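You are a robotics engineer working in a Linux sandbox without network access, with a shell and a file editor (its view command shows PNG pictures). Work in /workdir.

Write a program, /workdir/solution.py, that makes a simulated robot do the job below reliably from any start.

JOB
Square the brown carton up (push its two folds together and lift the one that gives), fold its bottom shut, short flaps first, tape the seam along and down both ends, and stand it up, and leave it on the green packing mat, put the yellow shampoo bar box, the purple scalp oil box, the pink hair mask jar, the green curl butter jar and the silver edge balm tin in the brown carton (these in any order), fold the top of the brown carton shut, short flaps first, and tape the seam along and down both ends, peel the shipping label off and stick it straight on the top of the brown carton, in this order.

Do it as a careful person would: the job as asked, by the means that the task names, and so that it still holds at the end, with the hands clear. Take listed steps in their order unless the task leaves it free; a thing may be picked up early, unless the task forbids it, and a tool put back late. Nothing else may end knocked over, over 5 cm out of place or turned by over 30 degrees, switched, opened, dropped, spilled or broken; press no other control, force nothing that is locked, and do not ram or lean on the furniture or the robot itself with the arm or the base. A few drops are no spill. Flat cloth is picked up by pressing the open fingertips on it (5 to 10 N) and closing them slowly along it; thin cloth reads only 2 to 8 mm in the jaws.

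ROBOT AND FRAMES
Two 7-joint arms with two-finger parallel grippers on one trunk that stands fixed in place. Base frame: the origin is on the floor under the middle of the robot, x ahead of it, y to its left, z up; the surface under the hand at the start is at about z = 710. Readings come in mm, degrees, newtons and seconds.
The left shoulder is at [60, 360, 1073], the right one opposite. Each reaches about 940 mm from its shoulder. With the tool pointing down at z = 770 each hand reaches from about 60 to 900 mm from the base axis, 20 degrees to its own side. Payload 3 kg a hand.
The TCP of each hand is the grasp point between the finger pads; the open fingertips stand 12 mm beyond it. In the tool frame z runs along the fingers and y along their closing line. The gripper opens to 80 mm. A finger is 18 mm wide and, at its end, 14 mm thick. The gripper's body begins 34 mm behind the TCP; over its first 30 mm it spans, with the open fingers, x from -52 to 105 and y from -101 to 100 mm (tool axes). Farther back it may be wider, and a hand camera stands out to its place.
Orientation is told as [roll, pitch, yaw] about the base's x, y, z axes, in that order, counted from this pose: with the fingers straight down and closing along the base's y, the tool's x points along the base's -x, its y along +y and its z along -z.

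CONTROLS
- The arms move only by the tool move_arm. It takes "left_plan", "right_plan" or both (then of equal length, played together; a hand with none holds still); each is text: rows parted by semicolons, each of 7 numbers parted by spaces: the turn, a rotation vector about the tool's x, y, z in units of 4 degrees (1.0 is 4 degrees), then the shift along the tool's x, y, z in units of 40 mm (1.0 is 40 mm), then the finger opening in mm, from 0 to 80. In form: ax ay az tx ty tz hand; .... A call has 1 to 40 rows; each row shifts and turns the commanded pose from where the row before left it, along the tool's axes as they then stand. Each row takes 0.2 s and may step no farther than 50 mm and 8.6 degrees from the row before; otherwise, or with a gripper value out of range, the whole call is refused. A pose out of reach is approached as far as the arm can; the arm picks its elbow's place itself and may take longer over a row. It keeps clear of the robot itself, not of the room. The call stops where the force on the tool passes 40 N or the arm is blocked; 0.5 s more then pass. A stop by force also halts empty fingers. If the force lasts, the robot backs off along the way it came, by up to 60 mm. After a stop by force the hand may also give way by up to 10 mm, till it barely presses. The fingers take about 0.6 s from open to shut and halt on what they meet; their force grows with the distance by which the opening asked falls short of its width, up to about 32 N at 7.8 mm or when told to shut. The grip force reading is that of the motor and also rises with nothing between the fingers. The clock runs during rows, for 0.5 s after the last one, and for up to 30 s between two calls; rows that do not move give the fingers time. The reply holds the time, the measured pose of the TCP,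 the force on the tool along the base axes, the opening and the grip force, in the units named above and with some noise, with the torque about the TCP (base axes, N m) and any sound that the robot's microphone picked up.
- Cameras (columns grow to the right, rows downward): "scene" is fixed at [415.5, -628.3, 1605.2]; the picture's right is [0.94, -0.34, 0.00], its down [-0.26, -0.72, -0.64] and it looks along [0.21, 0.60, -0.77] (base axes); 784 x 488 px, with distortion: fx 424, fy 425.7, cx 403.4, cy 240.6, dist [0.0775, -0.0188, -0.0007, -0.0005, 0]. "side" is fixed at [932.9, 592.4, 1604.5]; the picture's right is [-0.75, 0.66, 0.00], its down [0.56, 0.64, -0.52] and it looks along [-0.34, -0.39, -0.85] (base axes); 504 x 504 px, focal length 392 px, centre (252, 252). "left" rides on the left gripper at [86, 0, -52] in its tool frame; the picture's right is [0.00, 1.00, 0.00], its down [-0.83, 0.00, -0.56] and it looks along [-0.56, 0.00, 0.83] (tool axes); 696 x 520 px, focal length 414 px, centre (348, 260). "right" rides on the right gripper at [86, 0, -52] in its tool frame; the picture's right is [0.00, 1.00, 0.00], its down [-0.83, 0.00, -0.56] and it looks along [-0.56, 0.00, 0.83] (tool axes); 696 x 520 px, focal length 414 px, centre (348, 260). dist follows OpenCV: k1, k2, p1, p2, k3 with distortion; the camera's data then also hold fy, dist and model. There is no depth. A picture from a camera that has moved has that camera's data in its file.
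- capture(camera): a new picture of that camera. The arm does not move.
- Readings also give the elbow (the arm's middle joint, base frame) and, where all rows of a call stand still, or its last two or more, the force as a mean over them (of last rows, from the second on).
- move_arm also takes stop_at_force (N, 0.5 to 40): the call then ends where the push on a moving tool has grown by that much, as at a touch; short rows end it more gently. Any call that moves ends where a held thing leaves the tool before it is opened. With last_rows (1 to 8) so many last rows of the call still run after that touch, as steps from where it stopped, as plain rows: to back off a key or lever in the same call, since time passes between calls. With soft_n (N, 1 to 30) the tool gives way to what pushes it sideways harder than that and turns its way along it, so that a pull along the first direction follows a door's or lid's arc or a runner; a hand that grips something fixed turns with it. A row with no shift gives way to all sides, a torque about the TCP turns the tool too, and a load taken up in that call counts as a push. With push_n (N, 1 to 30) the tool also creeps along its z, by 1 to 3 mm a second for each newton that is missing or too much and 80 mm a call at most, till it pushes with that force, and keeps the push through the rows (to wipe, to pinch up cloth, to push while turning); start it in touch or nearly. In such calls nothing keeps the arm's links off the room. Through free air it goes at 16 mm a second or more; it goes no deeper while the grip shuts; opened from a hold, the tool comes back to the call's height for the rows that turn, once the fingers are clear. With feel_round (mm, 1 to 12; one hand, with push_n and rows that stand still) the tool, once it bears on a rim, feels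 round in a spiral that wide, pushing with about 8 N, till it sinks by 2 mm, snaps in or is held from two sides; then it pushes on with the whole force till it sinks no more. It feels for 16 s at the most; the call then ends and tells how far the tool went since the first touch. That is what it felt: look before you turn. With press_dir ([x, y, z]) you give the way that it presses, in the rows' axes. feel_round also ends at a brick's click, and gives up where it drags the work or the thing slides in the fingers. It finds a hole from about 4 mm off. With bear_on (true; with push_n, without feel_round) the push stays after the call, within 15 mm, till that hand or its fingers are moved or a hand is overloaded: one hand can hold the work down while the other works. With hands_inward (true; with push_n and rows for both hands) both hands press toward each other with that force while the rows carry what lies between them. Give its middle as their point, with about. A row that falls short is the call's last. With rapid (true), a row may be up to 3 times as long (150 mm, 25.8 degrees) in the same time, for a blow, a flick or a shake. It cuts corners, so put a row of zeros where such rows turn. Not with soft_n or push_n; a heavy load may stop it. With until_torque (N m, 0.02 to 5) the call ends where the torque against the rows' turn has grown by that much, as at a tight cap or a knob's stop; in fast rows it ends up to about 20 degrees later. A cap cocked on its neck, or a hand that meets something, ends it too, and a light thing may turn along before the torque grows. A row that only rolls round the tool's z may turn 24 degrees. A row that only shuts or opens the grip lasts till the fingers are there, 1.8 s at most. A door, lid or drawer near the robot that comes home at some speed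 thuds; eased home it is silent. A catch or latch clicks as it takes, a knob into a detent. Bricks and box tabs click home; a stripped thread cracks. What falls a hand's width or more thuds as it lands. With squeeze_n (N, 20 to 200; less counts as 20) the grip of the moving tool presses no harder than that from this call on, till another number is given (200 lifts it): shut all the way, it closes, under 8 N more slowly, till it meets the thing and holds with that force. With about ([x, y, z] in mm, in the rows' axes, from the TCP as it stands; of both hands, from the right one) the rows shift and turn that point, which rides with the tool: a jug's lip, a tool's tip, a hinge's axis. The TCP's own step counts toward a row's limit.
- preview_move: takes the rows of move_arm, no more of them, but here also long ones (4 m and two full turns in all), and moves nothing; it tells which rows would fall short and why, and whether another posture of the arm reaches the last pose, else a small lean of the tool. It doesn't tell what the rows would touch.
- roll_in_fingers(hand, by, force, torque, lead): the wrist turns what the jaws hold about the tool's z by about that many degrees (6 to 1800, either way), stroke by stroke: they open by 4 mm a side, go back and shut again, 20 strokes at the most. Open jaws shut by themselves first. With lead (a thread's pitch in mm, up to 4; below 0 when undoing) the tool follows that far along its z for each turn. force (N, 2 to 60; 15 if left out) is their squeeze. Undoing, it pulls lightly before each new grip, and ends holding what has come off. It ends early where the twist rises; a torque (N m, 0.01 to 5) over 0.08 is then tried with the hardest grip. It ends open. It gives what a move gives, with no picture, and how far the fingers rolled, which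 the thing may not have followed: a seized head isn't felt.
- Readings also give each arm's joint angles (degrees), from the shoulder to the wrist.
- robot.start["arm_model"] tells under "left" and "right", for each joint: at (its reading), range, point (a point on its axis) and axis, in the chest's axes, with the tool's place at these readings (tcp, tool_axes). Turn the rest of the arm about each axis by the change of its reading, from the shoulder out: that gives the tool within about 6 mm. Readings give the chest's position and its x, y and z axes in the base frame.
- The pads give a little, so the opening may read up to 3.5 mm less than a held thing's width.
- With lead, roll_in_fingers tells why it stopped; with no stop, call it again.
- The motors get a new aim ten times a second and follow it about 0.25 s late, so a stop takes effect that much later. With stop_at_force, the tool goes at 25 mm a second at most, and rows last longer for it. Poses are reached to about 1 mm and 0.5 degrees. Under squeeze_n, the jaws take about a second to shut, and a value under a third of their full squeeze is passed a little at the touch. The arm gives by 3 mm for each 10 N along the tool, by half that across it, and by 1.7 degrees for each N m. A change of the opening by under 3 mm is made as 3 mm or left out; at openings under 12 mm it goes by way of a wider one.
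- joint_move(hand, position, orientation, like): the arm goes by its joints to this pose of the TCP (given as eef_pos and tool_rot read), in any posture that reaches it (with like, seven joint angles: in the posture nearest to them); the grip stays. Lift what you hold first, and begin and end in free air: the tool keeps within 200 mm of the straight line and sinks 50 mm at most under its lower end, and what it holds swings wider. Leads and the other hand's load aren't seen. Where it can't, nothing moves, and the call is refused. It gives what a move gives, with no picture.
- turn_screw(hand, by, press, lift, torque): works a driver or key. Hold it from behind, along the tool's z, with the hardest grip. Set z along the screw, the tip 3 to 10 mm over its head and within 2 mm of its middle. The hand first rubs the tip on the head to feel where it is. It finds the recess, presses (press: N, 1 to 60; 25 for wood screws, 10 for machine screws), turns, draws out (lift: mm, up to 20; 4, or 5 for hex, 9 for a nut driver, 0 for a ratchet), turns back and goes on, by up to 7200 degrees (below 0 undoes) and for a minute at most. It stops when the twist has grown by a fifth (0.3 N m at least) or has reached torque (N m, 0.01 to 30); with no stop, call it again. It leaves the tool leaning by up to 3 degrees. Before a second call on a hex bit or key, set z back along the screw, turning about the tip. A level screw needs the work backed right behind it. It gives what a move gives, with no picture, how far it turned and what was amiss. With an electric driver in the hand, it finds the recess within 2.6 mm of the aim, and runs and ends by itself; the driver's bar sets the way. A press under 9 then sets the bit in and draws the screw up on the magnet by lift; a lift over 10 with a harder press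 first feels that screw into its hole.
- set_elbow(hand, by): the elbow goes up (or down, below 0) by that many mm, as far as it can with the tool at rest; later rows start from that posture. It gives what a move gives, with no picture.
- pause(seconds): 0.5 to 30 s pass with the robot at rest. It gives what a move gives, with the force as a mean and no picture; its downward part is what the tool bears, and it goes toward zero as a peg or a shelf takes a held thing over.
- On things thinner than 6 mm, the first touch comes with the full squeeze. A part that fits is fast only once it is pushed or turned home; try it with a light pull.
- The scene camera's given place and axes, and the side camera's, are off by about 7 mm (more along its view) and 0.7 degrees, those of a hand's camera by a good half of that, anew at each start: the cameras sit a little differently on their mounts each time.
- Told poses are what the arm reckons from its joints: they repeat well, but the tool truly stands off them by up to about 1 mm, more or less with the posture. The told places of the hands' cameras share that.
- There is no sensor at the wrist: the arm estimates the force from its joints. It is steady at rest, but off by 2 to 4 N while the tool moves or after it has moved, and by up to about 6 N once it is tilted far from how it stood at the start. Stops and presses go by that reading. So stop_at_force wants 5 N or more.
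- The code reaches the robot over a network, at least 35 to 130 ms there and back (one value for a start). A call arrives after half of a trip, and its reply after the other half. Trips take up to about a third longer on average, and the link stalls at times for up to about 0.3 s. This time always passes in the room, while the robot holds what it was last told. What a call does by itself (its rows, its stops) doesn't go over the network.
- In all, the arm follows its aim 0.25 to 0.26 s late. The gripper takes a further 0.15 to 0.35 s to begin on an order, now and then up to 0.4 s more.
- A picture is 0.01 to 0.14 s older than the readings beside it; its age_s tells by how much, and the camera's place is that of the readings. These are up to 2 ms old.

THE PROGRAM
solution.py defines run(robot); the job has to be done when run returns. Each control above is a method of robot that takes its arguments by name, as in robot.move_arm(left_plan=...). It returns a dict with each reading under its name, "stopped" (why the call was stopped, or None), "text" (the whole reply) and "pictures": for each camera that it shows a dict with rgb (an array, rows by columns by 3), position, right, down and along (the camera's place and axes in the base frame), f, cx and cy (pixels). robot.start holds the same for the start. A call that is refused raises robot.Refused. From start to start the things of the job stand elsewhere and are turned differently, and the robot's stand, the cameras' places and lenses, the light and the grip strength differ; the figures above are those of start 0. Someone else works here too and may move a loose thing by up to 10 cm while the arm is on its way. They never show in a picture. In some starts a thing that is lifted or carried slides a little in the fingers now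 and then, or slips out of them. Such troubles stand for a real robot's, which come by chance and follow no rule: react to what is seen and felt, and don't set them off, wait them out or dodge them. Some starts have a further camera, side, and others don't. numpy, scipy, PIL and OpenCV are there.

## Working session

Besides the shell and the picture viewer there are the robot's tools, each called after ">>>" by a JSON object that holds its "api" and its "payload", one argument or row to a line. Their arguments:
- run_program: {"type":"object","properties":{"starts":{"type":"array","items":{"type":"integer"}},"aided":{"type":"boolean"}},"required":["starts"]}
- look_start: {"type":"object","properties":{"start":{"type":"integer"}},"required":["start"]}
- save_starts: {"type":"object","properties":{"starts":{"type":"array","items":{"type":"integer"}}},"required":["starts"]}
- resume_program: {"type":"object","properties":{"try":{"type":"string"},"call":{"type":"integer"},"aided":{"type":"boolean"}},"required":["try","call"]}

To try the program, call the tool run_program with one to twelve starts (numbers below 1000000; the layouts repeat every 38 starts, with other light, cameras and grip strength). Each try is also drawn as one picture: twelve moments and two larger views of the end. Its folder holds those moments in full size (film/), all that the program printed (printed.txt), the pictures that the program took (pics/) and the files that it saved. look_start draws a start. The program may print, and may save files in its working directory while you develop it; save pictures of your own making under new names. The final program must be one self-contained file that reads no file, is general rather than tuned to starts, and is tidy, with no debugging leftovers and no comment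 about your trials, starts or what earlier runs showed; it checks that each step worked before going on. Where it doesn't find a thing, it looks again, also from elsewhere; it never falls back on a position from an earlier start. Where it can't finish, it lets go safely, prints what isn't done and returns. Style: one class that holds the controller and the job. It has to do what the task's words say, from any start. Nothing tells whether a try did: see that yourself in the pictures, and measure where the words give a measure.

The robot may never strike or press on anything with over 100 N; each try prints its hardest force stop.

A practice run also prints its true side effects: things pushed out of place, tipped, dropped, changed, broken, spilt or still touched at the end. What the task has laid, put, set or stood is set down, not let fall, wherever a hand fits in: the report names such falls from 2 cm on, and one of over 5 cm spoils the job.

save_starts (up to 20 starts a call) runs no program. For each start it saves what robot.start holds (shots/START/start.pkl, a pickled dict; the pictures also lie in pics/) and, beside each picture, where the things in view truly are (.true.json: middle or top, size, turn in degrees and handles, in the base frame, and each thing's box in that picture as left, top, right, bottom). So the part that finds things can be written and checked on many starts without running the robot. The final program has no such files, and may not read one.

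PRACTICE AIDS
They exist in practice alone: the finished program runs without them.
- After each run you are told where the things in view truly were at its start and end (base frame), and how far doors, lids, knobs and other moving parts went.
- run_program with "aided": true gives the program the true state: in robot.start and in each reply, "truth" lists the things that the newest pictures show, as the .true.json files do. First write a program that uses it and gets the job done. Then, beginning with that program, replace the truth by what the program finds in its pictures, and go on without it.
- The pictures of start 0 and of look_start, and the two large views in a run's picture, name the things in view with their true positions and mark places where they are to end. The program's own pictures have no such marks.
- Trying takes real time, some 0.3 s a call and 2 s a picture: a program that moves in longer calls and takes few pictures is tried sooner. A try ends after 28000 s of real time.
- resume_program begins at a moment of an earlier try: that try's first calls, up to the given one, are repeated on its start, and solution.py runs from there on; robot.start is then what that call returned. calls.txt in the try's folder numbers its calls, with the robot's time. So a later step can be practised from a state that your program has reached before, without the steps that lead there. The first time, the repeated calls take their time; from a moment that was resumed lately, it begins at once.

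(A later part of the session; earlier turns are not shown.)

```bash
cd /workdir && wc src/*.py && sed -n 1,420p src/c_job.py
```

```text
  172  1017  6137 src/a_geo.py
  610  3912 31559 src/c_job.py
   88   805  6310 src/z_dev.py
  870  5734 44006 total

class Packer:
    """The arm controller and the packing job. A step that fails raises RuntimeError."""

    def __init__(self, robot):
        self.robot = robot
        self.now = robot.start
        self.aim = {h: self.tool(h) for h in HANDS}
        self.jaws = {h: 80.0 for h in HANDS}
        self.sounds = []
        self.mat = None
        self.carton = None
        self.goods = {}
        self.gun = None
        self.label = None

    # ------------------------------------------------------------------ controller

    def tool(self, hand):
        roll, pitch, yaw = self.now[hand + '_tool_rot']
        return shift(*self.now[hand + '_eef_pos']) @ rz(yaw) @ ry(pitch) @ rx(roll) @ DOWN

    def force(self, hand):
        return np.array(self.now[hand + '_force'])

    def moment(self, hand):
        return np.array(self.now[hand + '_moment'])

    def opening(self, hand):
        return self.now[hand + '_opening']

    def note(self, reply):
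        self.now = {**self.now, **reply}
        for line in reply['text'].splitlines():
            if line.startswith('heard:'):
                self.sounds += line[6:].replace(',', ' ').split()

    def move(self, left=None, right=None, jaws=None, step=45.0, swing=8.0, rest=0, **options):
        """Take the hands in step through these poses. False if the motion was stopped or fell short."""
        paths = {h: [p] if isinstance(p, np.ndarray) else list(p) for h, p in zip(HANDS, (left, right)) if p is not None}
        self.jaws.update(jaws or {})
        for h in jaws or {}:
            paths.setdefault(h, [self.aim[h]])
        poses = {h: [self.aim[h]] for h in paths}
        for k in range(max(map(len, paths.values()))):
            legs = {h: (poses[h][-1], p[min(k, len(p) - 1)]) for h, p in paths.items()}
            rows = max(max(norm(a[:3, 3] - b[:3, 3]) / step, angle_between(a, b) / swing, 0.5) for a, b in legs.values())
            rows = int(np.ceil(rows))
            for h, (a, b) in legs.items():
                poses[h] += [blend(a, b, (i + 1) / rows) for i in range(rows)]
        for p in poses.values():
            p += [p[-1]] * rest
            count = len(p) - 1
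        for first in range(0, count, 40):
            last = min(first + 40, count)
            plans = {h + '_plan': '; '.join(self.row(p[i], p[i + 1], self.jaws[h]) for i in range(first, last))
                     for h, p in poses.items()}
            self.note(self.robot.move_arm(**plans, **options))
            arrived = True
            for h, p in poses.items():
                gap = norm(self.tool(h)[:3, 3] - p[last][:3, 3])
                lost = self.now['stopped'] or 'short' in self.now['text'] or gap > 4 + 0.6 * norm(self.force(h))
                self.aim[h] = self.tool(h) if lost else p[last]
                arrived = arrived and not lost
            if not arrived:
                return False
        return True

    @staticmethod
    def row(a, b, opening):
        d = inv(a) @ b
        values = np.r_[np.degrees(Rotation.from_matrix(d[:3, :3]).as_rotvec()) / 4, d[:3, 3] / 40, opening]
        return ' '.join('%.6f' % v for v in values)

    def go(self, left=None, right=None, **options):
        if not self.move(left, right, **options):
            raise RuntimeError('a hand did not get where it was sent (%s)' % (self.now['stopped'] or 'out of reach'))

    def pair(self, pose, values=None, opening=None, **options):
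        """Both hands to pose(side), or through pose(side, value) for each value."""
        paths = [pose(s) if values is None else [pose(s, v) for v in values] for s in SIDES]
        self.go(*paths, jaws=None if opening is None else dict.fromkeys(HANDS, opening), **options)

    def wait(self, seconds):
        self.note(self.robot.pause(seconds=seconds))

    def lift(self, height, hands=HANDS):
        """Straight up, until the TCPs are at least this high."""
        low = {h: raised(self.aim[h], height - self.aim[h][2, 3]) for h in hands if self.aim[h][2, 3] < height - 2}
        if low:
            self.move(**low)

    def unwind(self, hand):
        """Bring an elbow that has drifted aside back over the arm."""
        joints = self.now[hand + '_joint angles']
        if max(abs(joints[0]), abs(joints[2])) < 50:
            return
        T = self.aim[hand]
        angles = Rotation.from_matrix((T @ DOWN)[:3, :3]).as_euler('xyz', degrees=True)
        try:
            self.note(self.robot.joint_move(hand=hand, position=T[:3, 3].tolist(), orientation=angles.tolist(), like=EASY_JOINTS))
            self.aim[hand] = self.tool(hand)
        except self.robot.Refused:
            pass

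    @staticmethod
    def parking(side):
        return shift(480, side * 400, 1030) @ edgewise(side)

    def viewpoint(self, side):
        """Beside the carton, with the camera on the line where it meets the mat."""
        x, y = self.carton[:2, 3]
        return shift(min(x - 30, 640), y + side * 235, 1030) @ edgewise(side, 14)

    def step_back(self):
        self.lift(990)
        self.pair(self.viewpoint, opening=80)
        for hand in HANDS:
            self.unwind(hand)

    def spot(self, kind):
        """Where the carton is worked on: on the mat, as near as both arms need it."""
        x, y = self.mat
        if kind == 'flat':
            return on_mat(min(x - 5, max(x - 45, 640), 690), y)
        if kind == 'tube':
            return on_mat(min(x - 10, max(x - 60, 630), 680), np.clip(60, y - 60, y + 60), 90)
        if kind == 'across':
            return on_mat(min(x - 10, max(x - 60, 650), 695), y - 60, 90)
        x, y = min(x - 10, max(x - 33, 640), 690), max(y - 80, min(y, -100))
        return on_mat(x, y, -np.clip(0.4 * (x - 650) + 0.1 * y, 0, 20))

    # ------------------------------------------------------------------ erecting

    def plan_drag(self, end):
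        """Where the two hands press on the flat carton: over the mat if they can, and within easy reach."""
        carry = end @ inv(self.carton)
        stroke = yaw_of(carry)
        tips = np.array([(x, y, 0) for x in (-28, 28) for y in (-100, 100)])
        best, most = None, -np.inf
        for x, y, skew in itertools.product(range(-60, 61, 15), range(-120, 121, 15), (0, -15, 15, -30, 30)):
            start = on_mat(*apply(self.carton, [x, y, 0])[:2], skew - stroke / 2)
            if np.any(np.abs(apply(inv(self.carton) @ start, tips)[:, :2]) > FLAT_HALF - 6):
                continue
            on = (MAT_HALF - np.abs(apply(start, tips)[:, :2] - self.mat)).min()
            reach = [norm(apply(T, [0, side * 92, 0])[:2] - SHOULDER[:2] * [1, side]) for T in (start, carry @ start) for side in SIDES]
            score = min(on, 5) - 0.05 * np.hypot(x, y) - 0.15 * abs(skew) - max(max(reach) - 745, 0) - max(400 - min(reach), 0)
            if score > most:
                best, most = start, score
        return best, carry @ best

    def align_flat(self):
        """Drag the flat carton, pressed by both hands, until its folds lie left and right and its bottom faces us."""
        def press(side, frame, height):
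            return frame @ shift(0, side * 92, height + 12) @ edgewise(side, 4)

        goal = self.spot('flat')
        for _ in range(8):
            self.see_carton('flat')
            error, away = wrap(-yaw_of(self.carton)), norm(self.carton[:2, 3] - goal[:2, 3])
            if abs(error) < 6 and away < 18:
                return
            target = goal @ rz(error / np.ceil(max(abs(error), 1) / 62) - error)
            start, end = self.plan_drag(target)
            self.pair(lambda s: press(s, start, 60), opening=30)
            self.pair(lambda s: press(s, start, 16), step=20)
            self.pair(lambda s: press(s, start, 7), step=4, rest=2)
            heights = {s: 7 + np.clip((self.force(h)[2] - 14) * 0.3, -4, 4) for s, h in zip(SIDES, HANDS)}
            self.pair(lambda s, t: press(s, blend(start, end, t), heights[s]), np.linspace(0, 1, 7), step=12, swing=4)
            self.pair(lambda s: press(s, end, 60), step=25)
            self.carton = target
        raise RuntimeError('the flat carton would not come into line')

    def square_up(self):
        """Push the folds together, lift the right one, and lean the tube past square so that it springs back to square."""
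        base = self.carton @ shift(0, WIDE, 0)

        def tip(side, y, z, tilt=0.0, up=0.0):
            return base @ shift(0, y, z) @ rx(-side * tilt) @ shift(0, side * 9, 12 - up) @ edgewise(side)

        def folds(side, push, rise=0.0):
            # Both hands lean left, so that they bear on the long walls and the short walls are free to swing out.
            return tip(1, LONG - push, 1.5, 8) if side > 0 else tip(-1, -LONG - 2 * WIDE + push + rise / 28, 1 + rise, -8)

        def creases(side, row):
            angle, rock, push, tilts = row[0], row[1], row[2], row[3:]
            gap = BOARD * sind(min(angle, 90)) - push
            foot = -LONG - (80 if push < 0 else np.interp(angle, [32, 130], [0, 80]))
            if side > 0:
                return tip(1, foot + 2 * LONG * cosd(rock) + gap, BOARD + 2 * LONG * sind(rock), tilts[0], 3 + min(rock, 4))
            return tip(-1, foot - 2 * WIDE * cosd(angle - rock) - gap, BOARD + 2 * WIDE * sind(angle - rock), tilts[1], 3)

        self.pair(lambda s: raised(folds(s, -9), 35), opening=40)
        self.pair(lambda s: folds(s, -8), step=10)
        self.pair(lambda s, v: folds(s, *v), [(4, 0), (7, 28), (14, 28)], step=4, rest=1)
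        self.pair(creases, [(15, 0, 7, 4, -5), (22, 0, 3, 0, 0), (32, 0, 1, 0, 0)], step=6, rest=1)
        if norm(self.tool('left')[:3, 3] - self.tool('right')[:3, 3]) > 373:
            self.pair(lambda s, v: folds(s, *v), [(4, 28), (4, 0), (-9, 0)], step=6)
            raise RuntimeError('the folds did not give')
        self.pair(creases, [(45, 6, 1, 5, 0), (60, 15, 1, 10, 0), (75, 25, 0, 15, 0), (90, 35, 0, 20, 0), (100, 40, 0, 24, 0),
                            (110, 45, 0, 28, 0), (120, 50, 0, 32, 0), (130, 55, 0, 36, 10), (134, 57, 0, 38, 14)], step=8)
        self.wait(4)
        self.pair(creases, [(125, 50, -1, 36, 5), (115, 42, -1, 34, 0), (108, 34, -1, 34, 0), (102, 26, -1, 34, 0),
                            (97, 18, -2, 34, 0), (93, 11, -3, 34, 0), (90, 6, -4, 34, 0)], step=9)
        self.go(shift(0, 8, 4) @ self.aim['left'], shift(0, -15, 8) @ self.aim['right'], step=5)
        self.go(shift(0, 20, 80) @ self.aim['left'], shift(0, -50, 40) @ self.aim['right'])
        self.carton = base @ shift(0, -95, 0)

    def pinch_flap(self, hand):
        self.go(jaws={hand: 0}, rest=2)
        if not 1.5 < self.opening(hand) < 8:
            raise RuntimeError('the %s hand missed the flap' % hand)

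    def set_down(self, hand, depth):
        """Lower what the hand holds until the mat bears it."""
        self.move(**{hand: raised(self.aim[hand], -depth)}, step=4, stop_at_force=5)

    def stand_bottom_up(self):
        """Take the lying tube by its upper bottom flap and stand it on its top flaps."""
        middle = self.carton @ shift(0, 0, WIDE + BOARD)
        grip = shift(-108, -4, WIDE + BOARD / 2) @ rz(20) @ ry(-90) @ rz(-90) @ DOWN
        goal = self.spot('tube')
        self.go(middle @ shift(-50, 0, 80) @ grip, self.parking(-1), jaws={'left': 50})
        self.go([middle @ shift(-50, 0, 0) @ grip, middle @ grip], step=20)
        self.pinch_flap('left')
        path = []
        for angle, height in ((0, 90), (15, 125), (30, 150), (45, 158), (60, 160), (75, 152), (90, 137)):
            frame = blend(middle, goal @ rz(-90), angle / 90)
            frame[2, 3] = MAT + height
            path.append(frame @ ry(angle) @ grip)
        self.go(path, step=20, swing=5)
        self.set_down('left', 18)
        self.go(jaws={'left': 40}, rest=1)
        self.go([raised(self.aim['left'], 40), shift(-50, 20, 60) @ self.aim['left']])
        self.carton = goal

    def fold_shorts(self, end):
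        """Crease both short flaps as far in as they go, so that they stay down."""
        frame = self.carton @ rz(-90) @ shift(0, 0, CREASE[end] - 4)
        deepest, hold = {'bottom': (158, 4), 'top': (108, 18)}[end]
        angles = [0, 15, 30, 50, 70, 84, 90] + list(np.linspace(100, deepest, 7 if end == 'bottom' else 2))
        self.pair(lambda s: raised(short_push(frame, s, -12, 14), 90), opening=80)
        self.pair(lambda s: short_push(frame, s, -12, 14), step=25)
        self.pair(lambda s, a: short_push(frame, s, a), angles, step=12)
        self.wait(hold)
        self.pair(lambda s, a: short_push(frame, s, a), angles[-2:1:-1], step=15)
        self.pair(lambda s: raised(short_push(frame, s, 30), 80))

    def pinch_longs(self, end, spread=0.0):
        frame = self.carton @ shift(0, 0, CREASE[end])
        hands = (-1, 1) if abs(yaw_of(self.carton)) > 45 else SIDES
        self.go(*[long_pinch(frame, s, 130, spread) for s in hands], jaws=dict.fromkeys(HANDS, 50))
        self.go(*[long_pinch(frame, s, 62, spread) for s in hands], step=25)
        self.go(jaws=dict.fromkeys(HANDS, 0), rest=1)
        if not all(1.5 < self.opening(h) < 8 for h in HANDS):
            raise RuntimeError('the hands missed the long flaps')
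        return hands

    def swivel(self, end, hands, goal, spread=(0.0, 0.0)):
        """Slide the carton, held by both long flaps, to this place on the mat."""
        steps = np.linspace(0, 1, 13)[1:]
        frames = [blend(self.carton, goal, t) @ shift(0, 0, CREASE[end]) for t in steps]
        self.go(*[[long_pinch(f, s, 62, np.interp(t, [0, 1], spread)) for f, t in zip(frames, steps)] for s in hands])
        self.carton = goal

    def let_go_of_longs(self):
        self.go(jaws=dict.fromkeys(HANDS, 44))
        self.go(*[self.aim[h] @ shift(0, 0, -70) for h in HANDS])

    def turn_lengthwise(self, end):
        spread = 8.0 if end == 'top' else 0.0
        hands = self.pinch_longs(end, spread)
        self.swivel(end, hands, self.spot('along') @ rz(179.9), (spread, 0.0))
        self.let_go_of_longs()
        self.carton = self.spot('along')

    def fold_longs(self, end):
        """Crease the long flaps down onto the short ones. They spring back to a roof."""
        frame = self.carton @ shift(0, 0, CREASE[end])
        angles = [-10, 0, 10, 20, 30, 45, 60, 75, 85, 92, 98]

        def push(side, angle, gap=0.0):
            if end == 'bottom':
                return outer_face(frame, side, WIDE, angle, 52 - angle / 12, 25, gap)
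            return outer_face(frame, side, WIDE, angle, 62 - angle / 8, 25, gap, -35)

        def hold(z):
            return frame @ shift(0, 33, z) @ rx(-12) @ shift(0, 0, 12) @ edgewise(1)

        if end == 'bottom':
            self.pair(lambda s: raised(push(s, -10, 12), 70), opening=80)
            self.pair(lambda s: push(s, -10, 12))
            self.pair(push, angles[:5], step=12)
            if max(norm(self.force(h)) for h in HANDS) > 22:
                raise RuntimeError('the long flaps jam on the short ones')
            self.pair(push, angles[5:], step=12)
        else:
            # Over the goods the short flaps do not stay flat, so one hand holds them until a long flap covers them.
            self.go(hold(110), raised(push(-1, -15, 15), 70), jaws=dict.fromkeys(HANDS, 80))
            self.go(hold(50), push(-1, -15, 15))
            self.go(hold(-11), step=12)
            self.go(right=[push(-1, a) for a in angles], step=12)
            self.go([hold(30), hold(110), raised(push(1, -15, 15), 70), push(1, -15, 15)])
            self.go([push(1, a) for a in angles], step=12)
        self.wait(4)
        self.go(*[[push(s, a) for a in (90, 75, 60, 45)] + [raised(push(s, 40), 60)] for s in SIDES], step=15)

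    # ------------------------------------------------------------------ taping

    def gun_grip(self):
        """The grasp on the handle, leaning left as far as the hand needs to stay over the label feeder."""
        for tilt in range(0, 15, 2):
            grip = self.gun @ GUN_GRIP @ rx(tilt)
            body = apply(inv(self.label) @ grip, [(x, y, -34) for x in (-20, 20) for y in range(-101, 0, 10)])
            if not np.any((np.abs(body[:, :2] - FEEDER_MIDDLE) < 68).all(1) & (body[:, 2] < 2)):
                break
        return grip, tilt

    def take_gun(self):
        self.see_gun()
        grip, _ = self.gun_grip()
        self.go(right=grip @ shift(0, 0, -70), jaws={'right': 50})
        self.go(right=grip, step=20)
        self.go(jaws={'right': 0}, rest=4)
        self.go(right=raised(grip, 40), step=15)
        if not 19 < self.opening('right') < 25:
            raise RuntimeError('the hand missed the tape gun')

    def put_gun_back(self):
        grip, tilt = self.gun_grip()
        grip = grip @ rx(-tilt / 2)
        self.go(right=[shift(-30, 0, 190) @ grip, raised(grip, 30)], step=25)
        self.move(right=raised(grip, -4), step=5, stop_at_force=5)
        self.go(jaws={'right': 50}, rest=1)
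        self.go(right=raised(grip, 120))

    def tape_seam(self, end):
        """Run the gun up the far wall, along the seam and down the near wall, then tip it to cut the tape."""
        seam = self.carton @ shift(0, 0, CREASE[end]) @ rz(180)
        roller = GUN_ROLLER.copy()
        tail = -45

        def gun(u, z, lean=0.0):
            return seam @ shift(u, 0, z) @ GUN_UPRIGHT @ rz(lean) @ shift(*-roller) @ GUN_GRIP

        def roll(*way, step=8, rest=0):
            self.go(right=[gun(*w) for w in way], step=step, swing=3, rest=rest)
            if not 19 < self.opening('right') < 26:
                raise RuntimeError('the tape gun has shifted in the hand')

        def bear_on_wall(u, z, lean, torque):
            """Bring the roller in from u until its push twists the wrist by this much."""
            roll((u, z, lean), rest=2)
            free, inward = self.moment('right'), -np.sign(u)
            u += inward * 9
            for _ in range(6):
                roll((u, z, lean), step=4, rest=2)
                missing = torque - abs((self.moment('right') - free) @ seam[:3, 1])
                if abs(missing) < 0.1:
                    return u
                u += inward * np.clip(missing / 0.1, -4, 5)
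            raise RuntimeError('the roller does not find the wall')

        def press_near(z):
            return seam @ shift(89, 0, z) @ ry(25) @ shift(-9, 0, 12) @ rz(180) @ DOWN

        def press_far(z, aside=0.0):
            return seam @ rz(180) @ shift(35, 20 + aside, z) @ rx(-25) @ shift(0, -9, 12) @ edgewise(1)

        self.take_gun()
        self.go(press_near(80), raised(self.gun @ GUN_GRIP, 190), jaws={'left': 36}, step=30)
        self.go(press_near(-7), step=12)
        if self.force('left')[2] < 8:
            raise RuntimeError('the hand missed the long flaps')
        self.go(right=[shift(0, -220, 0) @ gun(-135, 0), gun(-135, tail + 5)], step=25)
        self.sounds.clear()
        u = bear_on_wall(-126, tail, 0, 0.85)
        seam = seam @ shift(u + 111, 0, 0)
        roll((-111, 17), (-96, 18), rest=2)
        free = self.force('right')[2]
        for _ in range(3):
            roll((-94, 10), step=4, rest=2)
            missing = 9 - (self.force('right')[2] - free)
            roller[0] -= np.clip(missing / 2.2, -5, 5)
            if abs(missing) < 3:
                break
        roll((-60, 9.5), (0, 9.5))
        self.go([press_near(40), shift(0, 200, 60) @ press_near(40), press_far(70, 170)], step=25, jaws={'left': 36})
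        roll((30, 9.5, 10), (60, 9.5, 22), (90, 9.5, 35))
        self.go(press_far(40), jaws={'left': 80}, step=30)
        self.go(press_far(-6), step=10)
        roll((104, 9.5, 42), (114, 8, 46), (122, 2, 50))
        u = bear_on_wall(125, -12, 52, 0.7)
        roll((u, tail, 52))
        for lean in (48, 45, 42, 39, 36):
            if 'snap' in self.sounds:
                break
            roll((u, tail, lean))
        roll((u + 18, tail + 2, lean), (165, tail + 15, lean))
        self.go([press_far(60), press_far(120, 200)], [gun(165, 40, lean), shift(70, -170, 40) @ gun(165, 40, lean)], step=25)
        self.put_gun_back()
        if 'snap' not in self.sounds or self.sounds.count('rip') < 9:
            raise RuntimeError('the tape did not run all the way')

    # ------------------------------------------------------------------ standing it up

    def stand_upright(self):
        """Tip the carton onto the left fingers, take its upper top flap with the right, and turn it over."""
        base = self.carton
        outer, height = WIDE + BOARD, CREASE['bottom'] + BOARD / 2

        def tipped(angle):
            return base @ shift(0, outer - 1.5, 0) @ rx(-angle) @ shift(0, 1.5 - outer, 0)

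        def against(angle, point, normal, R):
            body = inv(base) @ tipped(angle)
            return base @ touch(apply(body, point), body[:3, :3] @ normal, R)

        def press(angle, gap):
            return against(angle, [0, outer - 16, height + gap], [0, 0, 1], edgewise(1, 22))
```

```bash
cd /workdir && sed -n 420,620p src/c_job.py && cat src/z_dev.py && cat dev/mk.sh dev/lg.sh && ls dev runs
```

```text
            return against(angle, [0, outer - 16, height + gap], [0, 0, 1], edgewise(1, 22))

        def push(angle, gap=0.0):
            return against(angle, [0, -outer - gap, 162], [0, -1, 0], edgewise(-1, 45))

        def catch(angle, gap=0.0):
            if angle <= 50:
                return against(angle, [0, outer + gap, height - 22], [0, 1, 0], edgewise(1, 50))
            edge = apply(inv(base) @ tipped(angle), [0, outer, height])
            return base @ shift(*edge) @ edgewise(1, 50) @ shift(9, 0, 10)

        self.go(press(0, 50), raised(push(0, 40), 100), jaws=dict.fromkeys(HANDS, 80))
        self.go(press(0, 5), push(0, 10), step=25)
        free = self.force('left')[2]
        self.go(press(0, -1.5), push(0, 1), step=4, rest=2)
        gap = -1.5 + np.clip((self.force('left')[2] - free - 5) * 0.3, -3, 3)
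        angles = (0, 5, 10, 15, 20)
        self.go([press(a, gap) for a in angles], [push(a, 1 - a / 20) for a in angles], step=6)
        self.go([press(20, 40), shift(0, 130, 0) @ press(20, 40), shift(0, 40, 20) @ catch(41), catch(41)], step=25)
        self.go(right=[push(a) for a in (26, 32, 36, 39)], step=6)
        self.go(right=push(39, 50), step=20)
        self.go([catch(a) for a in (45, 50, 55, 60, 65)], step=6)

        crease = shift(0, -WIDE - BOARD / 2, FLAP)
        grip = crease @ shift(0, 0, -61) @ ry(20) @ rx(180) @ DOWN
        held = tipped(65) @ crease @ rx(-17) @ inv(crease)
        self.go(right=[shift(0, -60, 90) @ held @ grip, held @ grip @ shift(0, 0, -60)], step=25)
        self.go(right=held @ grip, step=15)
        self.pinch_flap('right')
        self.go([shift(0, 60, 15) @ catch(65), shift(0, 110, 200) @ catch(65)], raised(self.aim['right'], 10), step=25)
        goal = self.spot('across')
        start, end = apply(held, [0, 0, 114]), goal[:3, 3] + [0, 0, 80]
        path = []
        for t in np.linspace(0, 1, 7)[1:]:
            place = start * (1 - t) + end * t + [0, 0, 55 * sind(180 * t)]
            path.append(shift(*place) @ rz(yaw_of(base) * (1 - t) + 90 * t) @ rx(-82 - 98 * t) @ shift(0, 0, -114) @ grip)
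        self.go(self.parking(1), path[0], step=30)
        self.go(right=path[1:], step=20, swing=5)
        self.set_down('right', 25)
        self.go(jaws={'right': 40}, rest=1)
        self.go(right=raised(self.aim['right'], 100))
        self.carton = goal

    # ------------------------------------------------------------------ filling

    def open_wide(self):
        """Bend all four top flaps outward, so that the hand gets down to the floor of the carton."""
        hands = self.pinch_longs('top')
        self.swivel('top', hands, self.spot('along') @ rz(179.9))
        frame = self.carton @ shift(0, 0, CREASE['top'])
        self.go(*[[long_pinch(frame, s, 62, a) for a in (12, 24, 35)] for s in hands], step=10, swing=4)
        self.wait(3)
        self.go(*[[long_pinch(frame, s, 62, a) for a in (24, 12)] for s in hands], step=10, swing=4)
        self.swivel('top', hands, self.spot('across'), (12.0, 3.0))
        self.let_go_of_longs()
        self.see_carton('open')
        frame = self.carton @ rz(-90) @ shift(0, 0, CREASE['top'] - 2)
        angles = [0, 15, 30, 45, 60, 75, 90, 100, 110, 120, 130, 140]
        self.pair(lambda s: raised(inner_face(frame, s, 0, 15), 100), opening=80)
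        self.pair(lambda s: inner_face(frame, s, 0, 10), step=25)
        self.pair(lambda s, a: inner_face(frame, s, a), angles, step=12)
        self.wait(3)
        self.pair(lambda s, a: inner_face(frame, s, a), [125, 110, 95, 80, 65], step=15)

    def plan_pick(self, name):
        """The grasp that keeps the left arm best clear of the carton, the other goods and what stands behind the mat."""
        place = self.goods[name]
        length, width, height = GOODS[name]
        boxes = [(self.carton @ shift(0, 0, 90), [LONG + 5, WIDE + 22, 90]),
                 (self.carton @ shift(0, 0, 106), [LONG + FLAP + 4, WIDE + 4, 12]),
                 (shift(self.mat[0] + 200, self.mat[1] - 115, TABLE) @ ry(36) @ shift(100, 0, 160), [100, 215, 170])]
        boxes += [(raised(T, -GOODS[n][2] / 2), np.array(GOODS[n]) / 2 * (1 if 'box' in n else [0.9, 0.9, 1]))
                  for n, T in self.goods.items() if n != name]
        bearing = np.degrees(np.arctan2(place[1, 3] - SHOULDER[1], place[0, 3] - SHOULDER[0]))
        yaws = np.arange(-360, 361, 180) + yaw_of(place) if length > width else np.arange(-240, 121, 15)
        best, most = None, -np.inf
        for yaw in yaws[(yaws - bearing > -195) & (yaws - bearing < 105)]:
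            for lean in (LEAN, 0, 22, 30, 38, -13, -22, -30):
                for tilt in (0, -12, 12, -22, 22):
                    grip = shift(*place[:3, 3]) @ rz(yaw) @ ry(lean) @ rx(tilt) @ DOWN
                    balls = arm_spheres(grip)
                    if balls is None or arm_spheres(self.over(grip)) is None:
                        continue
                    room = min([clearance(balls, *box) for box in boxes] + [(balls[:, 2] - balls[:, 3]).min() - TABLE + 12])
                    score = min(room, 20) + min(room - 8, 0) - 0.35 * abs(lean - LEAN) - 0.6 * abs(tilt) - 0.02 * abs(yaw)
                    if score > most:
                        best, most = (grip, yaw), score
        if best is None:
            raise RuntimeError('the %s is out of reach' % name)
        return best

    @staticmethod
    def over(grip):
        """A pose well above a grasp, drawn in toward the shoulder where the arm is stretched."""
        away = grip[:2, 3] - SHOULDER[:2]
        return shift(*(-away / norm(away) * np.clip(norm(away) - 760, 0, 60)), 200) @ grip

    def carry_pose(self, yaw):
        return shift(min(self.carton[0, 3] - 40, 600), self.carton[1, 3] + 290, 985) @ rz(yaw) @ DOWN

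    def load(self, name):
        width = GOODS[name][1]
        self.see_good(name)
        grip, yaw = self.plan_pick(name)
        self.go([self.carry_pose(yaw / 2), self.over(grip), raised(grip, 45)], jaws={'left': 80})
        self.go(grip, step=15)
        self.go(jaws={'left': 0}, rest=1)
        if abs(self.opening('left') - width + 1.5) > 5:
            raise RuntimeError('the hand missed the %s' % name)
        del self.goods[name]
        along, tilt, lowest = SLOTS[name]

        def slot(z):
            return self.carton @ rz(-90) @ shift(7, along, z - MAT) @ rx(tilt) @ ry(LEAN) @ DOWN

        self.go([raised(grip, 45), self.over(grip), self.carry_pose(yaw / 2), slot(970), slot(860)])
        self.go(slot(lowest + 35), step=15)
        self.move(slot(lowest), step=5, stop_at_force=6)
        self.go(jaws={'left': width + 8}, rest=1)
        self.go([slot(830), slot(970)], step=25)

    def fill(self):
        for name in SLOTS:
            self.see_carton('wide')
            self.load(name)

    def raise_shorts(self):
        """Get under the short flaps, which lie flat outside, and bring them upright."""
        frame = self.carton @ rz(-90) @ shift(0, 0, CREASE['top'] - 4)

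        def under(side, angle, gap=0.0, out=0.0, up=0.0):
            return outer_face(frame @ shift(0, side * out, up), side, LONG, angle, 60, np.interp(angle, [-60, 20], [45, 25]), gap)

        self.pair(lambda s: under(s, -92, 4, 32, 150), opening=80)
        self.pair(lambda s, out: under(s, -92, 4, out), [32, 0], step=25)
        self.pair(under, [-80, -65, -50, -35, -15, 0, 15, 30, 45], step=10)
        self.wait(3)
        self.pair(lambda s, v: under(s, *v), [(25,), (5,), (-15, 10), (-15, 10, 20, 90)], step=20)

    # ------------------------------------------------------------------ label

    def stick_label(self):
        """Peel the label by its overhanging end, lay it along the right half of the top, and press it on."""
        self.see_label()
        feed = self.label
        steep = np.interp(norm(feed[:2, 3] - SHOULDER[:2] * [1, -1]), [420, 500], [67, 55])

        def lower_tip(frame, x, z, opening=0.0, tilt=steep):
            return frame @ shift(x, 0, z) @ ry(tilt - 90) @ shift(opening / 2, 0, 12) @ edgewise(1)

        top = self.carton @ shift(-3, -33, CREASE['top'] + 2)
        self.go(self.parking(1), lower_tip(feed, -68, 100, 40), jaws={'right': 40})
        self.go(right=lower_tip(feed, -68, 20, 40), step=25)
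        self.go(right=[lower_tip(feed, x, z, 40) for x, z in ((-68, -16), (-47, -16), (-43, 4), (-35, 23))], step=8)
        for opening in (20, 0):
            self.go(right=lower_tip(feed, -35, 23, opening), jaws={'right': opening}, step=4, rest=1)
        self.go(right=[lower_tip(feed, x, z) for x, z in ((-20, 50), (0, 80), (0, 170))], step=10)
        self.go(right=[lower_tip(top, -5, 150, 0, 50), lower_tip(top, -2, 100, 0, 45)], step=25)
        self.go(right=[lower_tip(top, x, z, 0, 45) for x, z in ((-2, 84), (-22, 60), (-33, 36), (-37, 20))], step=5)
        self.go(right=lower_tip(top, -37, 20, 16, 45), jaws={'right': 16}, step=4, rest=2)
        self.go(right=[lower_tip(top, x, z, 16, 45) for x, z in ((-60, 19), (-85, 22), (-85, 70))], step=6)

        def dab(x, z):
            return top @ shift(x + 3, 0, z + 12) @ DOWN

        self.go(right=dab(38, 50), jaws={'right': 24})
        for x in (38, 0, -38):
            self.go(right=dab(x, 8), step=25)
            self.go(right=dab(x, -3.5), step=4, rest=2)
            self.go(right=dab(x, 10), step=10)

    # ------------------------------------------------------------------ the job

    def steps(self):
        look = self.see_carton
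        return [('find the things', self.survey),
                ('square the carton up', self.align_flat, self.square_up, lambda: look('lying'), self.stand_bottom_up),
                ('fold the bottom', lambda: look('tube'), lambda: self.fold_shorts('bottom'), lambda: look('tube'),
                 lambda: self.turn_lengthwise('bottom'), lambda: look('tube'), lambda: self.fold_longs('bottom')),
                ('tape the bottom', lambda: look('bottom roof'), lambda: self.tape_seam('bottom')),
                ('stand the carton up', lambda: look('bottom shut'), self.stand_upright),
                ('put the goods in', lambda: look('open'), self.open_wide, self.fill),
                ('fold the top', lambda: look('wide'), self.raise_shorts, lambda: look('open'), lambda: self.fold_shorts('top'),
                 lambda: look('open'), lambda: self.turn_lengthwise('top'), lambda: look('open'), lambda: self.fold_longs('top')),
                ('tape the top', lambda: look('top roof'), lambda: self.tape_seam('top')),
                ('stick the label on', lambda: look('top shut'), self.stick_label, lambda: look('top shut'))]

    def run(self):
        for name, *parts in self.steps():
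            for part in parts:
                part()

import pickle, sys, traceback
NAMES = {'silver tin': 'silver edge balm tin', 'yellow box': 'yellow shampoo bar box', 'pink jar': 'pink hair mask jar', 'purple box': 'purple scalp oil box', 'green jar': 'green curl butter jar'}
def r1(v, n=0): return str(np.round(np.asarray(v, float), n).tolist() if n else np.round(np.asarray(v, float)).astype(int).tolist()).replace(' ', '')
class Aided(Packer):
    count = 0
    def __init__(s, robot):
        super().__init__(robot); s.logf = open('log.txt', 'w'); s.known = {}; s.fresh = {}; s.learn()
    def log(s, *a): print(*a, file=s.logf, flush=True)
    def learn(s):
        s.fresh = {t['name']: t for t in s.now.get('truth') or []}
        for n, t in s.fresh.items():
            if n in s.known and 'carton' not in n and 'gun' not in n and 'centre' in t and t['centre'][2] < 740 and norm(np.subtract(t['centre'], s.known[n]['centre'])) > 3:
                s.log('MOVED', n, r1(s.known[n]['centre']), r1(t['centre']), t.get('tilt'))
        s.known.update(s.fresh)
    def state(s):
        d = s.fresh; c = d.get('brown carton'); g = d.get('red tape gun')
        o = ['C%s y%.0f t%.0f' % (r1(c['centre']), c['yaw'], c['tilt'])] if c else []
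        o += sorted(''.join(w[0] for w in n.split()[2:]) + '=%.0f' % t['now'] for n, t in d.items() if 'now' in t and abs(t['now']) > 1.5 and n[13:] not in ('back wall',))
        if g and g['centre'][2] > 741: o.append('G%s t%.0f' % (r1(g['centre']), g['tilt']))
        return ' '.join(o)
    def note(s, reply):
        super().note(reply); s.learn()
        f = sys._getframe(1); names = []
        while f and len(names) < 6:
            if f.f_code.co_name not in ('move', 'go', 'pair', 'roll', '<lambda>', 'wait', 'note', 'lift'): names.append('%s:%d' % (f.f_code.co_name, f.f_lineno))
            f = f.f_back
        extra = [l for l in reply['text'].split('\n') if not l.startswith(('left_', 'right_', 'time', 'chest', 'left joints', 'right joints', 'stops so', 'pict', 'truth'))]
        s.log('%5.0f %-18s' % (reply['time_s'], names[0]), ' | '.join('%s F%s M%s o%.1f' % (r1(reply[h + '_eef_pos']), r1(s.force(h)), r1(s.moment(h)[1], 2), s.opening(h)) for h in HANDS), s.state(), ' '.join(extra)[:200])
        if reply['stopped'] and 'as much as was asked' not in reply['text'] or 'short' in reply['text']:
            s.log('      q', r1(reply['left_joint angles']), r1(reply['right_joint angles']))
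    def shot(s, cam, tag):
        r = s.robot.capture(camera=cam); s.now = {**s.now, **r}; s.learn(); p = r['pictures'][cam]
        s.count += 1; name = '%03d_%s_%s' % (s.count, tag.replace(' ', '-'), cam)
        cv2.imwrite(name + '.png', np.asarray(p['rgb'])[:, :, ::-1])
        pickle.dump({'pic': {k: p[k] for k in p if k != 'rgb'}, 'truth': r.get('truth'), 'tool': {h: s.tool(h) for h in HANDS}, 'guess': s.carton, 'opening': {h: s.opening(h) for h in HANDS}}, open(name + '.pkl', 'wb'))
        return p
    def survey(s):
        view = lambda y: shift(440, y, 1090) @ ry(12) @ DOWN
        s.go(view(430), view(-370)); s.shot('left', 'survey'); s.shot('right', 'survey')
        s.go(view(130)); s.shot('left', 'survey')
        s.go(view(430), view(-30)); s.shot('right', 'survey')
        s.mat = np.array(s.known['green packing mat']['top'][:2])
        s.carton = s.true_carton('flat', s.known)
        t = s.known['shipping label']; s.label = shift(*t['centre'][:2], 785) @ rz(t['yaw'] + 90)
    def true_carton(s, state, d):
        g = lambda n: np.array(d['brown carton' + n]['centre'][:2]) if 'brown carton' + n in d else None
        f, b, l, r = g(''), g(' back wall'), g(' left wall'), g(' right wall')
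        if state == 'flat':
            c = d.get('brown carton')
            if c: return on_mat(*(f + rz(c['yaw'])[:2, 0] * 75), c['yaw'] + 90)
            ax = d['brown carton back wall']['axis']; yaw = np.degrees(np.arctan2(-ax[1], -ax[0]))
            return on_mat(*(b + rz(yaw)[:2, 1] * 75), yaw)
        c = d['brown carton']
        if state == 'lying': return on_mat(*((f + b) / 2 if b is not None else f), c['yaw'] + 90)
        n = rz(c['yaw'])[:2, 1]; other = [p for p in (b, l, r) if p is not None][0]
        mid = (f + b) / 2 if b is not None else (l + r) / 2 if l is not None and r is not None else f + n * np.sign((other - f) @ n) * 76.75
        like = 90 if abs(wrap(yaw_of(s.carton), 180)) > 45 else 0
        return on_mat(*mid, like + wrap(c['yaw'] - like, 180))
    def see_carton(s, state):
        s.step_back(); d = {}
        for h in HANDS: s.shot(h, state); d.update(s.fresh)
        if 'brown carton' not in d: s.shot('side', state); d.update(s.fresh)
        old = s.carton; s.carton = s.true_carton(state, d); s.fresh = d
        s.log('LOOK', state, r1(s.carton[:2, 3]), '%.1f' % yaw_of(s.carton), 'off', r1((s.carton - old)[:2, 3]), '%.0f' % wrap(yaw_of(s.carton) - yaw_of(old)), s.state())
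    def see_gun(s):
        x, y = s.known['red tape gun']['centre'][:2]
        s.go(right=shift(x - 70, y, 985) @ ry(16) @ DOWN); s.shot('right', 'gun')
        t = s.known['red tape gun']; s.gun = shift(*t['centre'][:2], 739) @ rz(t['yaw'])
    def see_label(s):
        x, y = s.known['shipping label']['centre'][:2]
        s.go(right=shift(x - 10, y, 960) @ ry(16) @ DOWN); s.shot('right', 'label')
        t = s.known['shipping label']; s.label = shift(*t['centre'][:2], 785) @ rz(t['yaw'] + 90)
    def see_good(s, name):
        x, y = s.known[NAMES[name]]['centre'][:2]
        s.go(shift(min(x - 10, 730), y, 990) @ ry(16) @ DOWN); s.shot('left', name)
        todo = list(SLOTS)[list(SLOTS).index(name):]
        s.goods = {n: shift(*s.known[NAMES[n]]['centre'][:2], TABLE + GOODS[n][2]) @ rz(s.known[NAMES[n]]['yaw']) for n in todo}
    def load(s, name):
        super().load(name)
        s.go(s.carton @ rz(-90) @ shift(0, 0, 270) @ ry(20) @ DOWN); s.shot('left', 'inside')
        s.log('IN', [(n, r1(apply(inv(s.carton), s.fresh[N]['centre'])), s.fresh[N]['tilt']) for n, N in NAMES.items() if N in s.fresh and n not in s.goods])
def run(robot):
    b = Aided(robot)
    try: b.run(); print('DONE')
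    except RuntimeError as e:
        print('FAILED', e, [(f.name, f.lineno) for f in traceback.extract_tb(e.__traceback__)[2:5] if f.name != '<lambda>']); b.log('FAILED', e)
        for c in ('scene', 'side'): b.shot(c, 'failed')
#!/bin/bash
# dev/mk.sh experiment.py : solution.py = program + dev + experiment
cd /workdir; cat src/a_geo.py $( [ -f src/b_vision.py ] && echo src/b_vision.py ) src/c_job.py src/z_dev.py $1 > solution.py && python -c "import solution"
#!/bin/bash
# dev/lg.sh run from to [hand L|R|B]
sed -n "/$2/,/$3/p" /workdir/runs/$1/log.txt | sed 's/  */ /g; s/ o79.9//g; s/ o80.0//g; s/the force on the tool //; s/ (the readings.*//; s/; the commanded.*//' | { case "$4" in R) sed 's/ \[[^|]*| / /';; L) sed 's/ | \[[^ ]* F[^ ]* M[^ ]*\( o[0-9.]*\)\?/ /';; *) cat;; esac; } | cut -c1-${5:-170}
dev:
aik.py
base0.py
chk.py
dbg.py
e1.py
e10.py
e11.py
e12.py
e13.py
e14.py
e15.py
e16.py
e17.py
e18.py
e19.py
e2.py
e20.py
e21.py
e22.py
e23.py
e24.py
e25.py
e26.py
e27.py
e28.py
e29.py
e3.py
e30.py
e31.py
e32.py
e33.py
e34.py
e35.py
e36.py
e37.py
e38.py
e39.py
e4.py
e40.py
e41.py
e42.py
e43.py
e44.py
e45.py
e46.py
e5.py
e6.py
e7.py
e8.py
e9.py
f1.py
f2.py
kin.py
lg.sh
mk.sh
mock.py
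mont.py
motion.py
ortho.py
t1.py
tr.py

runs:
003_start0
004_start0
005_start0
006_start0
007_start0
008_start0
009_start0
010_start0
011_start0
012_start0
013_start0
014_start0
015_start0
016_start0
017_start0
018_start0
019_start0
020_start0
021_start0
022_start0
023_start0
024_start0
025_start0
026_start0
027_start0
028_start0
029_start0
030_start0
031_start0
032_start0
033_start0
034_start0
035_start0
036_start0
037_start0
038_start0
039_start0
040_start0
041_start0
042_start0
043_start0
044_start0
045_start0
046_start0
047_start0
048_start0
049_start0
050_start0
051_start0
052_start1
052_start2
052_start3
052_start4
053_start0
054_start0
054_start1
054_start11
054_start33
054_start4
054_start6
055_start0
055_start1
055_start33
055_start6
056_start0
057_start0
058_start0
059_start0
059_start1
059_start19
059_start28
060_start0
061_start0
061_start1
061_start19
061_start28
```

```bash
cd /workdir && tail -n 22 runs/061_start0/log.txt | sed 's/  */ /g' | cut -c1-260; echo; tail -n 8 runs/061_start19/log.txt | sed 's/  */ /g' | cut -c1-260; echo; tail -n 6 runs/061_start1/log.txt | sed 's/  */ /g' | cut -c1-260; echo; tail -n 12 runs/061_start28/log.txt | sed 's/  */ /g' | cut -c1-260; nproc; free -g
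```

```text
 530 fold_longs:473 [640,10,818] F[1,2,6] M-0.11 o80.1 | [675,-148,877] F[0,1,-2] M0.09 o80.1 C[644,-101,764] y-179 t90 bbf=90 btf=-9 ftf=-9 ltf=98 lw=87 rtf=98 
MOVED yellow shampoo bar box [574,-19,734] [574,-13,734] 0
MOVED pink hair mask jar [644,-17,736] [645,-10,736] 0
MOVED silver edge balm tin [710,-47,733] [710,-40,733] 0
 534 fold_longs:474 [640,12,818] F[1,5,5] M-0.06 o79.8 | [676,-47,831] F[-4,-2,10] M0.07 o80.1 C[645,-94,764] y-179 t90 bbf=90 btf=-8 ftf=90 ltf=99 lw=87 rtf=99 
 536 fold_longs:475 [604,97,880] F[1,2,1] M-0.11 o80.1 | [676,-47,831] F[-2,-2,11] M0.1 o79.8 C[645,-94,764] y-179 t90 btf=-8 fbf=90 ftf=90 lbf=90 ltf=90 lw=87 rtf=90 
 540 fold_longs:476 [606,-4,831] F[2,1,12] M0.23 o79.8 | [676,-47,831] F[0,-2,10] M0.16 o79.8 C[645,-95,764] y-179 t90 btf=90 ftf=90 ltf=90 lw=87 rtf=90 rw=87 
 544 fold_longs:477 [606,-4,831] F[2,1,12] M0.24 o79.8 | [676,-47,831] F[0,-2,10] M0.18 o79.8 C[645,-95,764] y-179 t90 btf=90 ftf=90 ltf=90 lw=87 rtf=90 rw=87 
 547 fold_longs:478 [605,29,928] F[2,0,1] M0.0 o80.1 | [675,-79,926] F[-2,0,-2] M-0.07 o80.1 C[645,-94,764] y-179 t90 btf=51 ftf=53 ltf=89 lw=87 rtf=89 rw=87 
 548 step_back:288 [605,29,990] F[2,1,0] M-0.03 o80.1 | [675,-80,988] F[0,0,-3] M0.06 o80.1 C[645,-94,764] y-179 t90 btf=51 ftf=53 ltf=89 lw=87 rtf=89 rw=87 
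 550 step_back:289 [609,210,1030] F[2,0,1] M-0.07 o80.1 | [611,-261,1027] F[0,0,-1] M0.08 o80.1 C[645,-94,764] y-179 t90 btf=51 ftf=53 ltf=89 rtf=89 
 551 unwind:273 [611,211,1029] F[1,1,-1] M-0.16 o80.1 | [611,-260,1028] F[0,0,-3] M0.06 o80.1 C[645,-94,764] y-179 t90 btf=51 ftf=53 ltf=89 rtf=89 
LOOK top roof [640,-18] 1.0 off [0,8] 1 C[645,-94,764] y-179 t90 btf=51 ftf=53 ltf=89 rtf=89
 554 see_gun:850 [611,210,1029] F[1,1,1] M-0.17 o80.1 | [551,-250,982] F[1,0,-2] M0.09 o80.1 C[645,-94,764] y-179 t90 btf=51 ftf=53 ltf=89 rtf=89 rw=87 
 556 take_gun:494 [610,210,1030] F[1,1,1] M-0.03 o80.1 | [578,-267,809] F[-1,0,-2] M-0.12 o50.1 C[645,-94,764] y-179 t90 btf=51 fbf=90 ftf=53 rtf=89 rw=87 
 557 take_gun:495 [610,210,1030] F[1,1,1] M0.03 o80.1 | [578,-266,738] F[-1,-2,-1] M-0.11 o50.1 C[645,-94,764] y-179 t90 fbf=90 ftf=53 rbf=90 rtf=89 rw=87 
 559 take_gun:496 [610,210,1030] F[2,1,1] M0.03 o80.1 | [578,-267,738] F[-2,-3,0] M-0.35 o21.8 C[645,-94,764] y-179 t90 fbf=90 ftf=53 rbf=90 rtf=89 rw=87 
 561 take_gun:497 [610,210,1030] F[2,1,1] M0.04 o80.1 | [578,-267,778] F[0,0,-6] M0.27 o21.8 C[645,-94,764] y-179 t90 fbf=90 ftf=53 rbf=90 rtf=89 rw=87 G[620,-250,779] t1 
 564 tape_seam:543 [554,-19,910] F[1,2,1] M-0.04 o36.4 | [578,-267,927] F[-1,0,-6] M0.06 o21.8 C[645,-94,764] y-179 t90 btf=51 ftf=53 ltf=89 rtf=89 rw=87 G[620,-250,928] t0 
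 566 tape_seam:544 [554,-21,834] F[-1,1,5] M-0.26 o36.1 | [578,-267,927] F[-1,0,-4] M0.14 o21.8 C[645,-94,764] y-179 t90 btf=88 ftf=88 rbf=90 rtf=90 rw=87 G[620,-250,928] t0 stopped in row 8 (left hand): the force on the tool passed its limit at 40 N (the read
 q [23,31,14,118,-65,23,94] [-3,9,13,131,-3,41,12]
FAILED a hand did not get where it was sent (stopped in row 8 (left hand): the force on the tool passed its limit at 40 N (the readings are from after the stop); the commanded pose is now the measured one)

 465 step_back:288 [599,-57,989] F[1,2,2] M0.09 o60.2 | [569,-291,1030] F[0,-2,0] M0.0 o79.5 C[523,-57,764] y88 t90 btf=-12 ftf=-14 ltf=-82 lw=87 rtf=-82 rw=87 
 468 step_back:289 [569,178,1030] F[1,0,0] M-0.01 o80.0 | [569,-292,1029] F[0,0,1] M-0.22 o79.5 C[523,-57,764] y88 t90 btf=-12 ftf=-14 ltf=-82 lw=87 rtf=-82 rw=87 
 472 unwind:273 [569,178,1030] F[2,1,2] M0.21 o80.0 | [569,-291,1030] F[1,-1,2] M-0.09 o79.5 C[523,-57,764] y88 t90 btf=-12 ftf=-14 ltf=-82 lw=87 rtf=-82 rw=87 
LOOK wide [600,-56] 88.0 off [0,0] 0 C[523,-57,764] y88 t90 btf=-12 ftf=-14 ltf=-82 lw=87 rtf=-82 rw=87
 474 raise_shorts:725 [607,155,954] F[1,-1,1] M0.12 o80.0 | [591,-267,952] F[2,-3,2] M-0.14 o79.5 C[523,-57,764] y88 t90 btf=-12 ftf=-14 ltf=-82 lw=87 rtf=-82 rw=87 
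 476 raise_shorts:726 [608,155,816] F[2,-1,0] M0.2 o80.0 | [593,-266,818] F[0,-2,2] M-0.25 o79.5 C[523,-57,764] y88 t90 lbf=90 ltf=-82 lw=87 rbf=90 rtf=-82 rw=87 stopped in row 7 (right hand): the force on the tool passed its limit at 40 N (the readings are fr
 q [1,32,11,118,64,44,-136] [-20,29,20,125,58,43,-138]
FAILED a hand did not get where it was sent (stopped in row 7 (right hand): the force on the tool passed its limit at 40 N (the readings are from after the stop); the commanded pose is now the measured one)

 184 bear_on_wall:525 [609,104,905] F[-2,3,21] M-0.15 o35.5 | [841,25,1028] F[1,1,-6] M0.04 o21.8 C[661,0,838] y-18 t90 bbf=90 fbf=90 lbf=91 lw=87 G[858,20,986] t91 
 185 bear_on_wall:529 [609,104,905] F[-3,3,21] M-0.15 o35.5 | [832,28,1029] F[5,-1,-8] M-0.48 o21.8 C[661,0,838] y-18 t90 bbf=90 fbf=90 lbf=91 lw=87 G[850,23,987] t91 
 186 bear_on_wall:529 [608,103,905] F[-4,3,21] M-0.16 o35.5 | [830,28,1029] F[6,-2,-8] M-0.79 o21.8 C[661,0,839] y-18 t90 bbf=90 fbf=90 lbf=91 lw=87 G[848,23,987] t91 heard: rip
 189 tape_seam:551 [609,103,905] F[-2,2,21] M-0.28 o35.5 | [814,34,1092] F[2,0,-8] M-0.12 o21.8 C[661,0,838] y-18 t90 bbf=90 fbf=90 lbf=91 lw=87 G[831,29,1049] t91 heard: rip, rip
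 191 tape_seam:554 [609,103,905] F[-2,2,20] M-0.3 o35.5 | [812,35,1086] F[2,0,0] M-0.02 o21.8 C[662,0,838] y-18 t90 bbf=90 fbf=90 lbf=91 lw=87 G[829,30,1044] t91 
FAILED a hand did not get where it was sent (out of reach)

 237 stand_upright:619 [640,216,778] F[-3,-2,14] M0.13 o80.0 | [640,-1,876] F[-1,-2,0] M0.13 o80.0 C[637,98,904] y0 t154 bbf=90 btf=2 fbf=90 lbf=90 rbf=90 
 239 pinch_flap:382 [640,216,778] F[-3,-3,15] M0.12 o80.0 | [641,0,876] F[-1,-1,1] M0.29 o5.1 C[634,107,886] y1 t172 bbf=90 fbf=90 ftf=2 lbf=90 rbf=90 
MOVED purple scalp oil box [683,332,727] [682,374,727] 0
 242 stand_upright:621 [639,327,972] F[-2,1,-2] M0.22 o80.0 | [641,-1,886] F[-2,-1,-1] M0.32 o5.1 C[635,107,897] y1 t172 fbf=90 ftf=2 lw=87 rw=87 
 244 stand_upright:628 [479,399,1030] F[0,0,-1] M0.16 o80.0 | [667,5,927] F[-1,-2,-1] M0.25 o5.1 C[632,105,907] y18 t166 fbf=90 ftf=2 lw=87 rw=87 
 249 stand_upright:629 [479,398,1030] F[1,2,0] M0.15 o80.0 | [574,-6,894] F[0,-1,1] M0.16 o5.1 C[572,-13,787] y97 t93 fbf=90 ftf=-2 lw=87 rw=87 
 252 set_down:388 [479,398,1030] F[1,1,0] M0.14 o80.0 | [575,-6,874] F[0,-2,0] M0.15 o5.1 C[575,-11,766] y97 t90 fbf=90 lw=87 rw=87 stopped in row 7 (right hand): the force on the tool changed by as much as was asked; the commanded pose now lies on the row's l
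 253 stand_upright:631 [479,398,1030] F[1,2,0] M0.14 o80.0 | [575,-6,874] F[0,-1,1] M0.09 o40.0 C[577,-12,764] y98 t90 fbf=90 lw=87 rw=87 
 254 stand_upright:632 [479,398,1030] F[1,2,0] M0.14 o80.0 | [574,-4,975] F[0,-2,0] M0.22 o40.0 C[577,-12,764] y98 t90 lw=87 rw=87 
 255 step_back:288 [479,399,1030] F[1,1,0] M0.1 o80.0 | [574,-4,990] F[1,-1,1] M0.17 o40.0 C[577,-12,764] y98 t90 lw=87 rw=87 
 258 step_back:289 [620,229,1029] F[-2,1,0] M0.0 o80.0 | [619,-236,1033] F[0,-1,1] M0.09 o80.0 C[577,-12,764] y98 t90 lw=87 rw=87 
FAILED a hand did not get where it was sent (out of reach)
2
               total        used        free      shared  buff/cache   available
Mem:               3           0           3           0           0           3
Swap:              0           0           0
```

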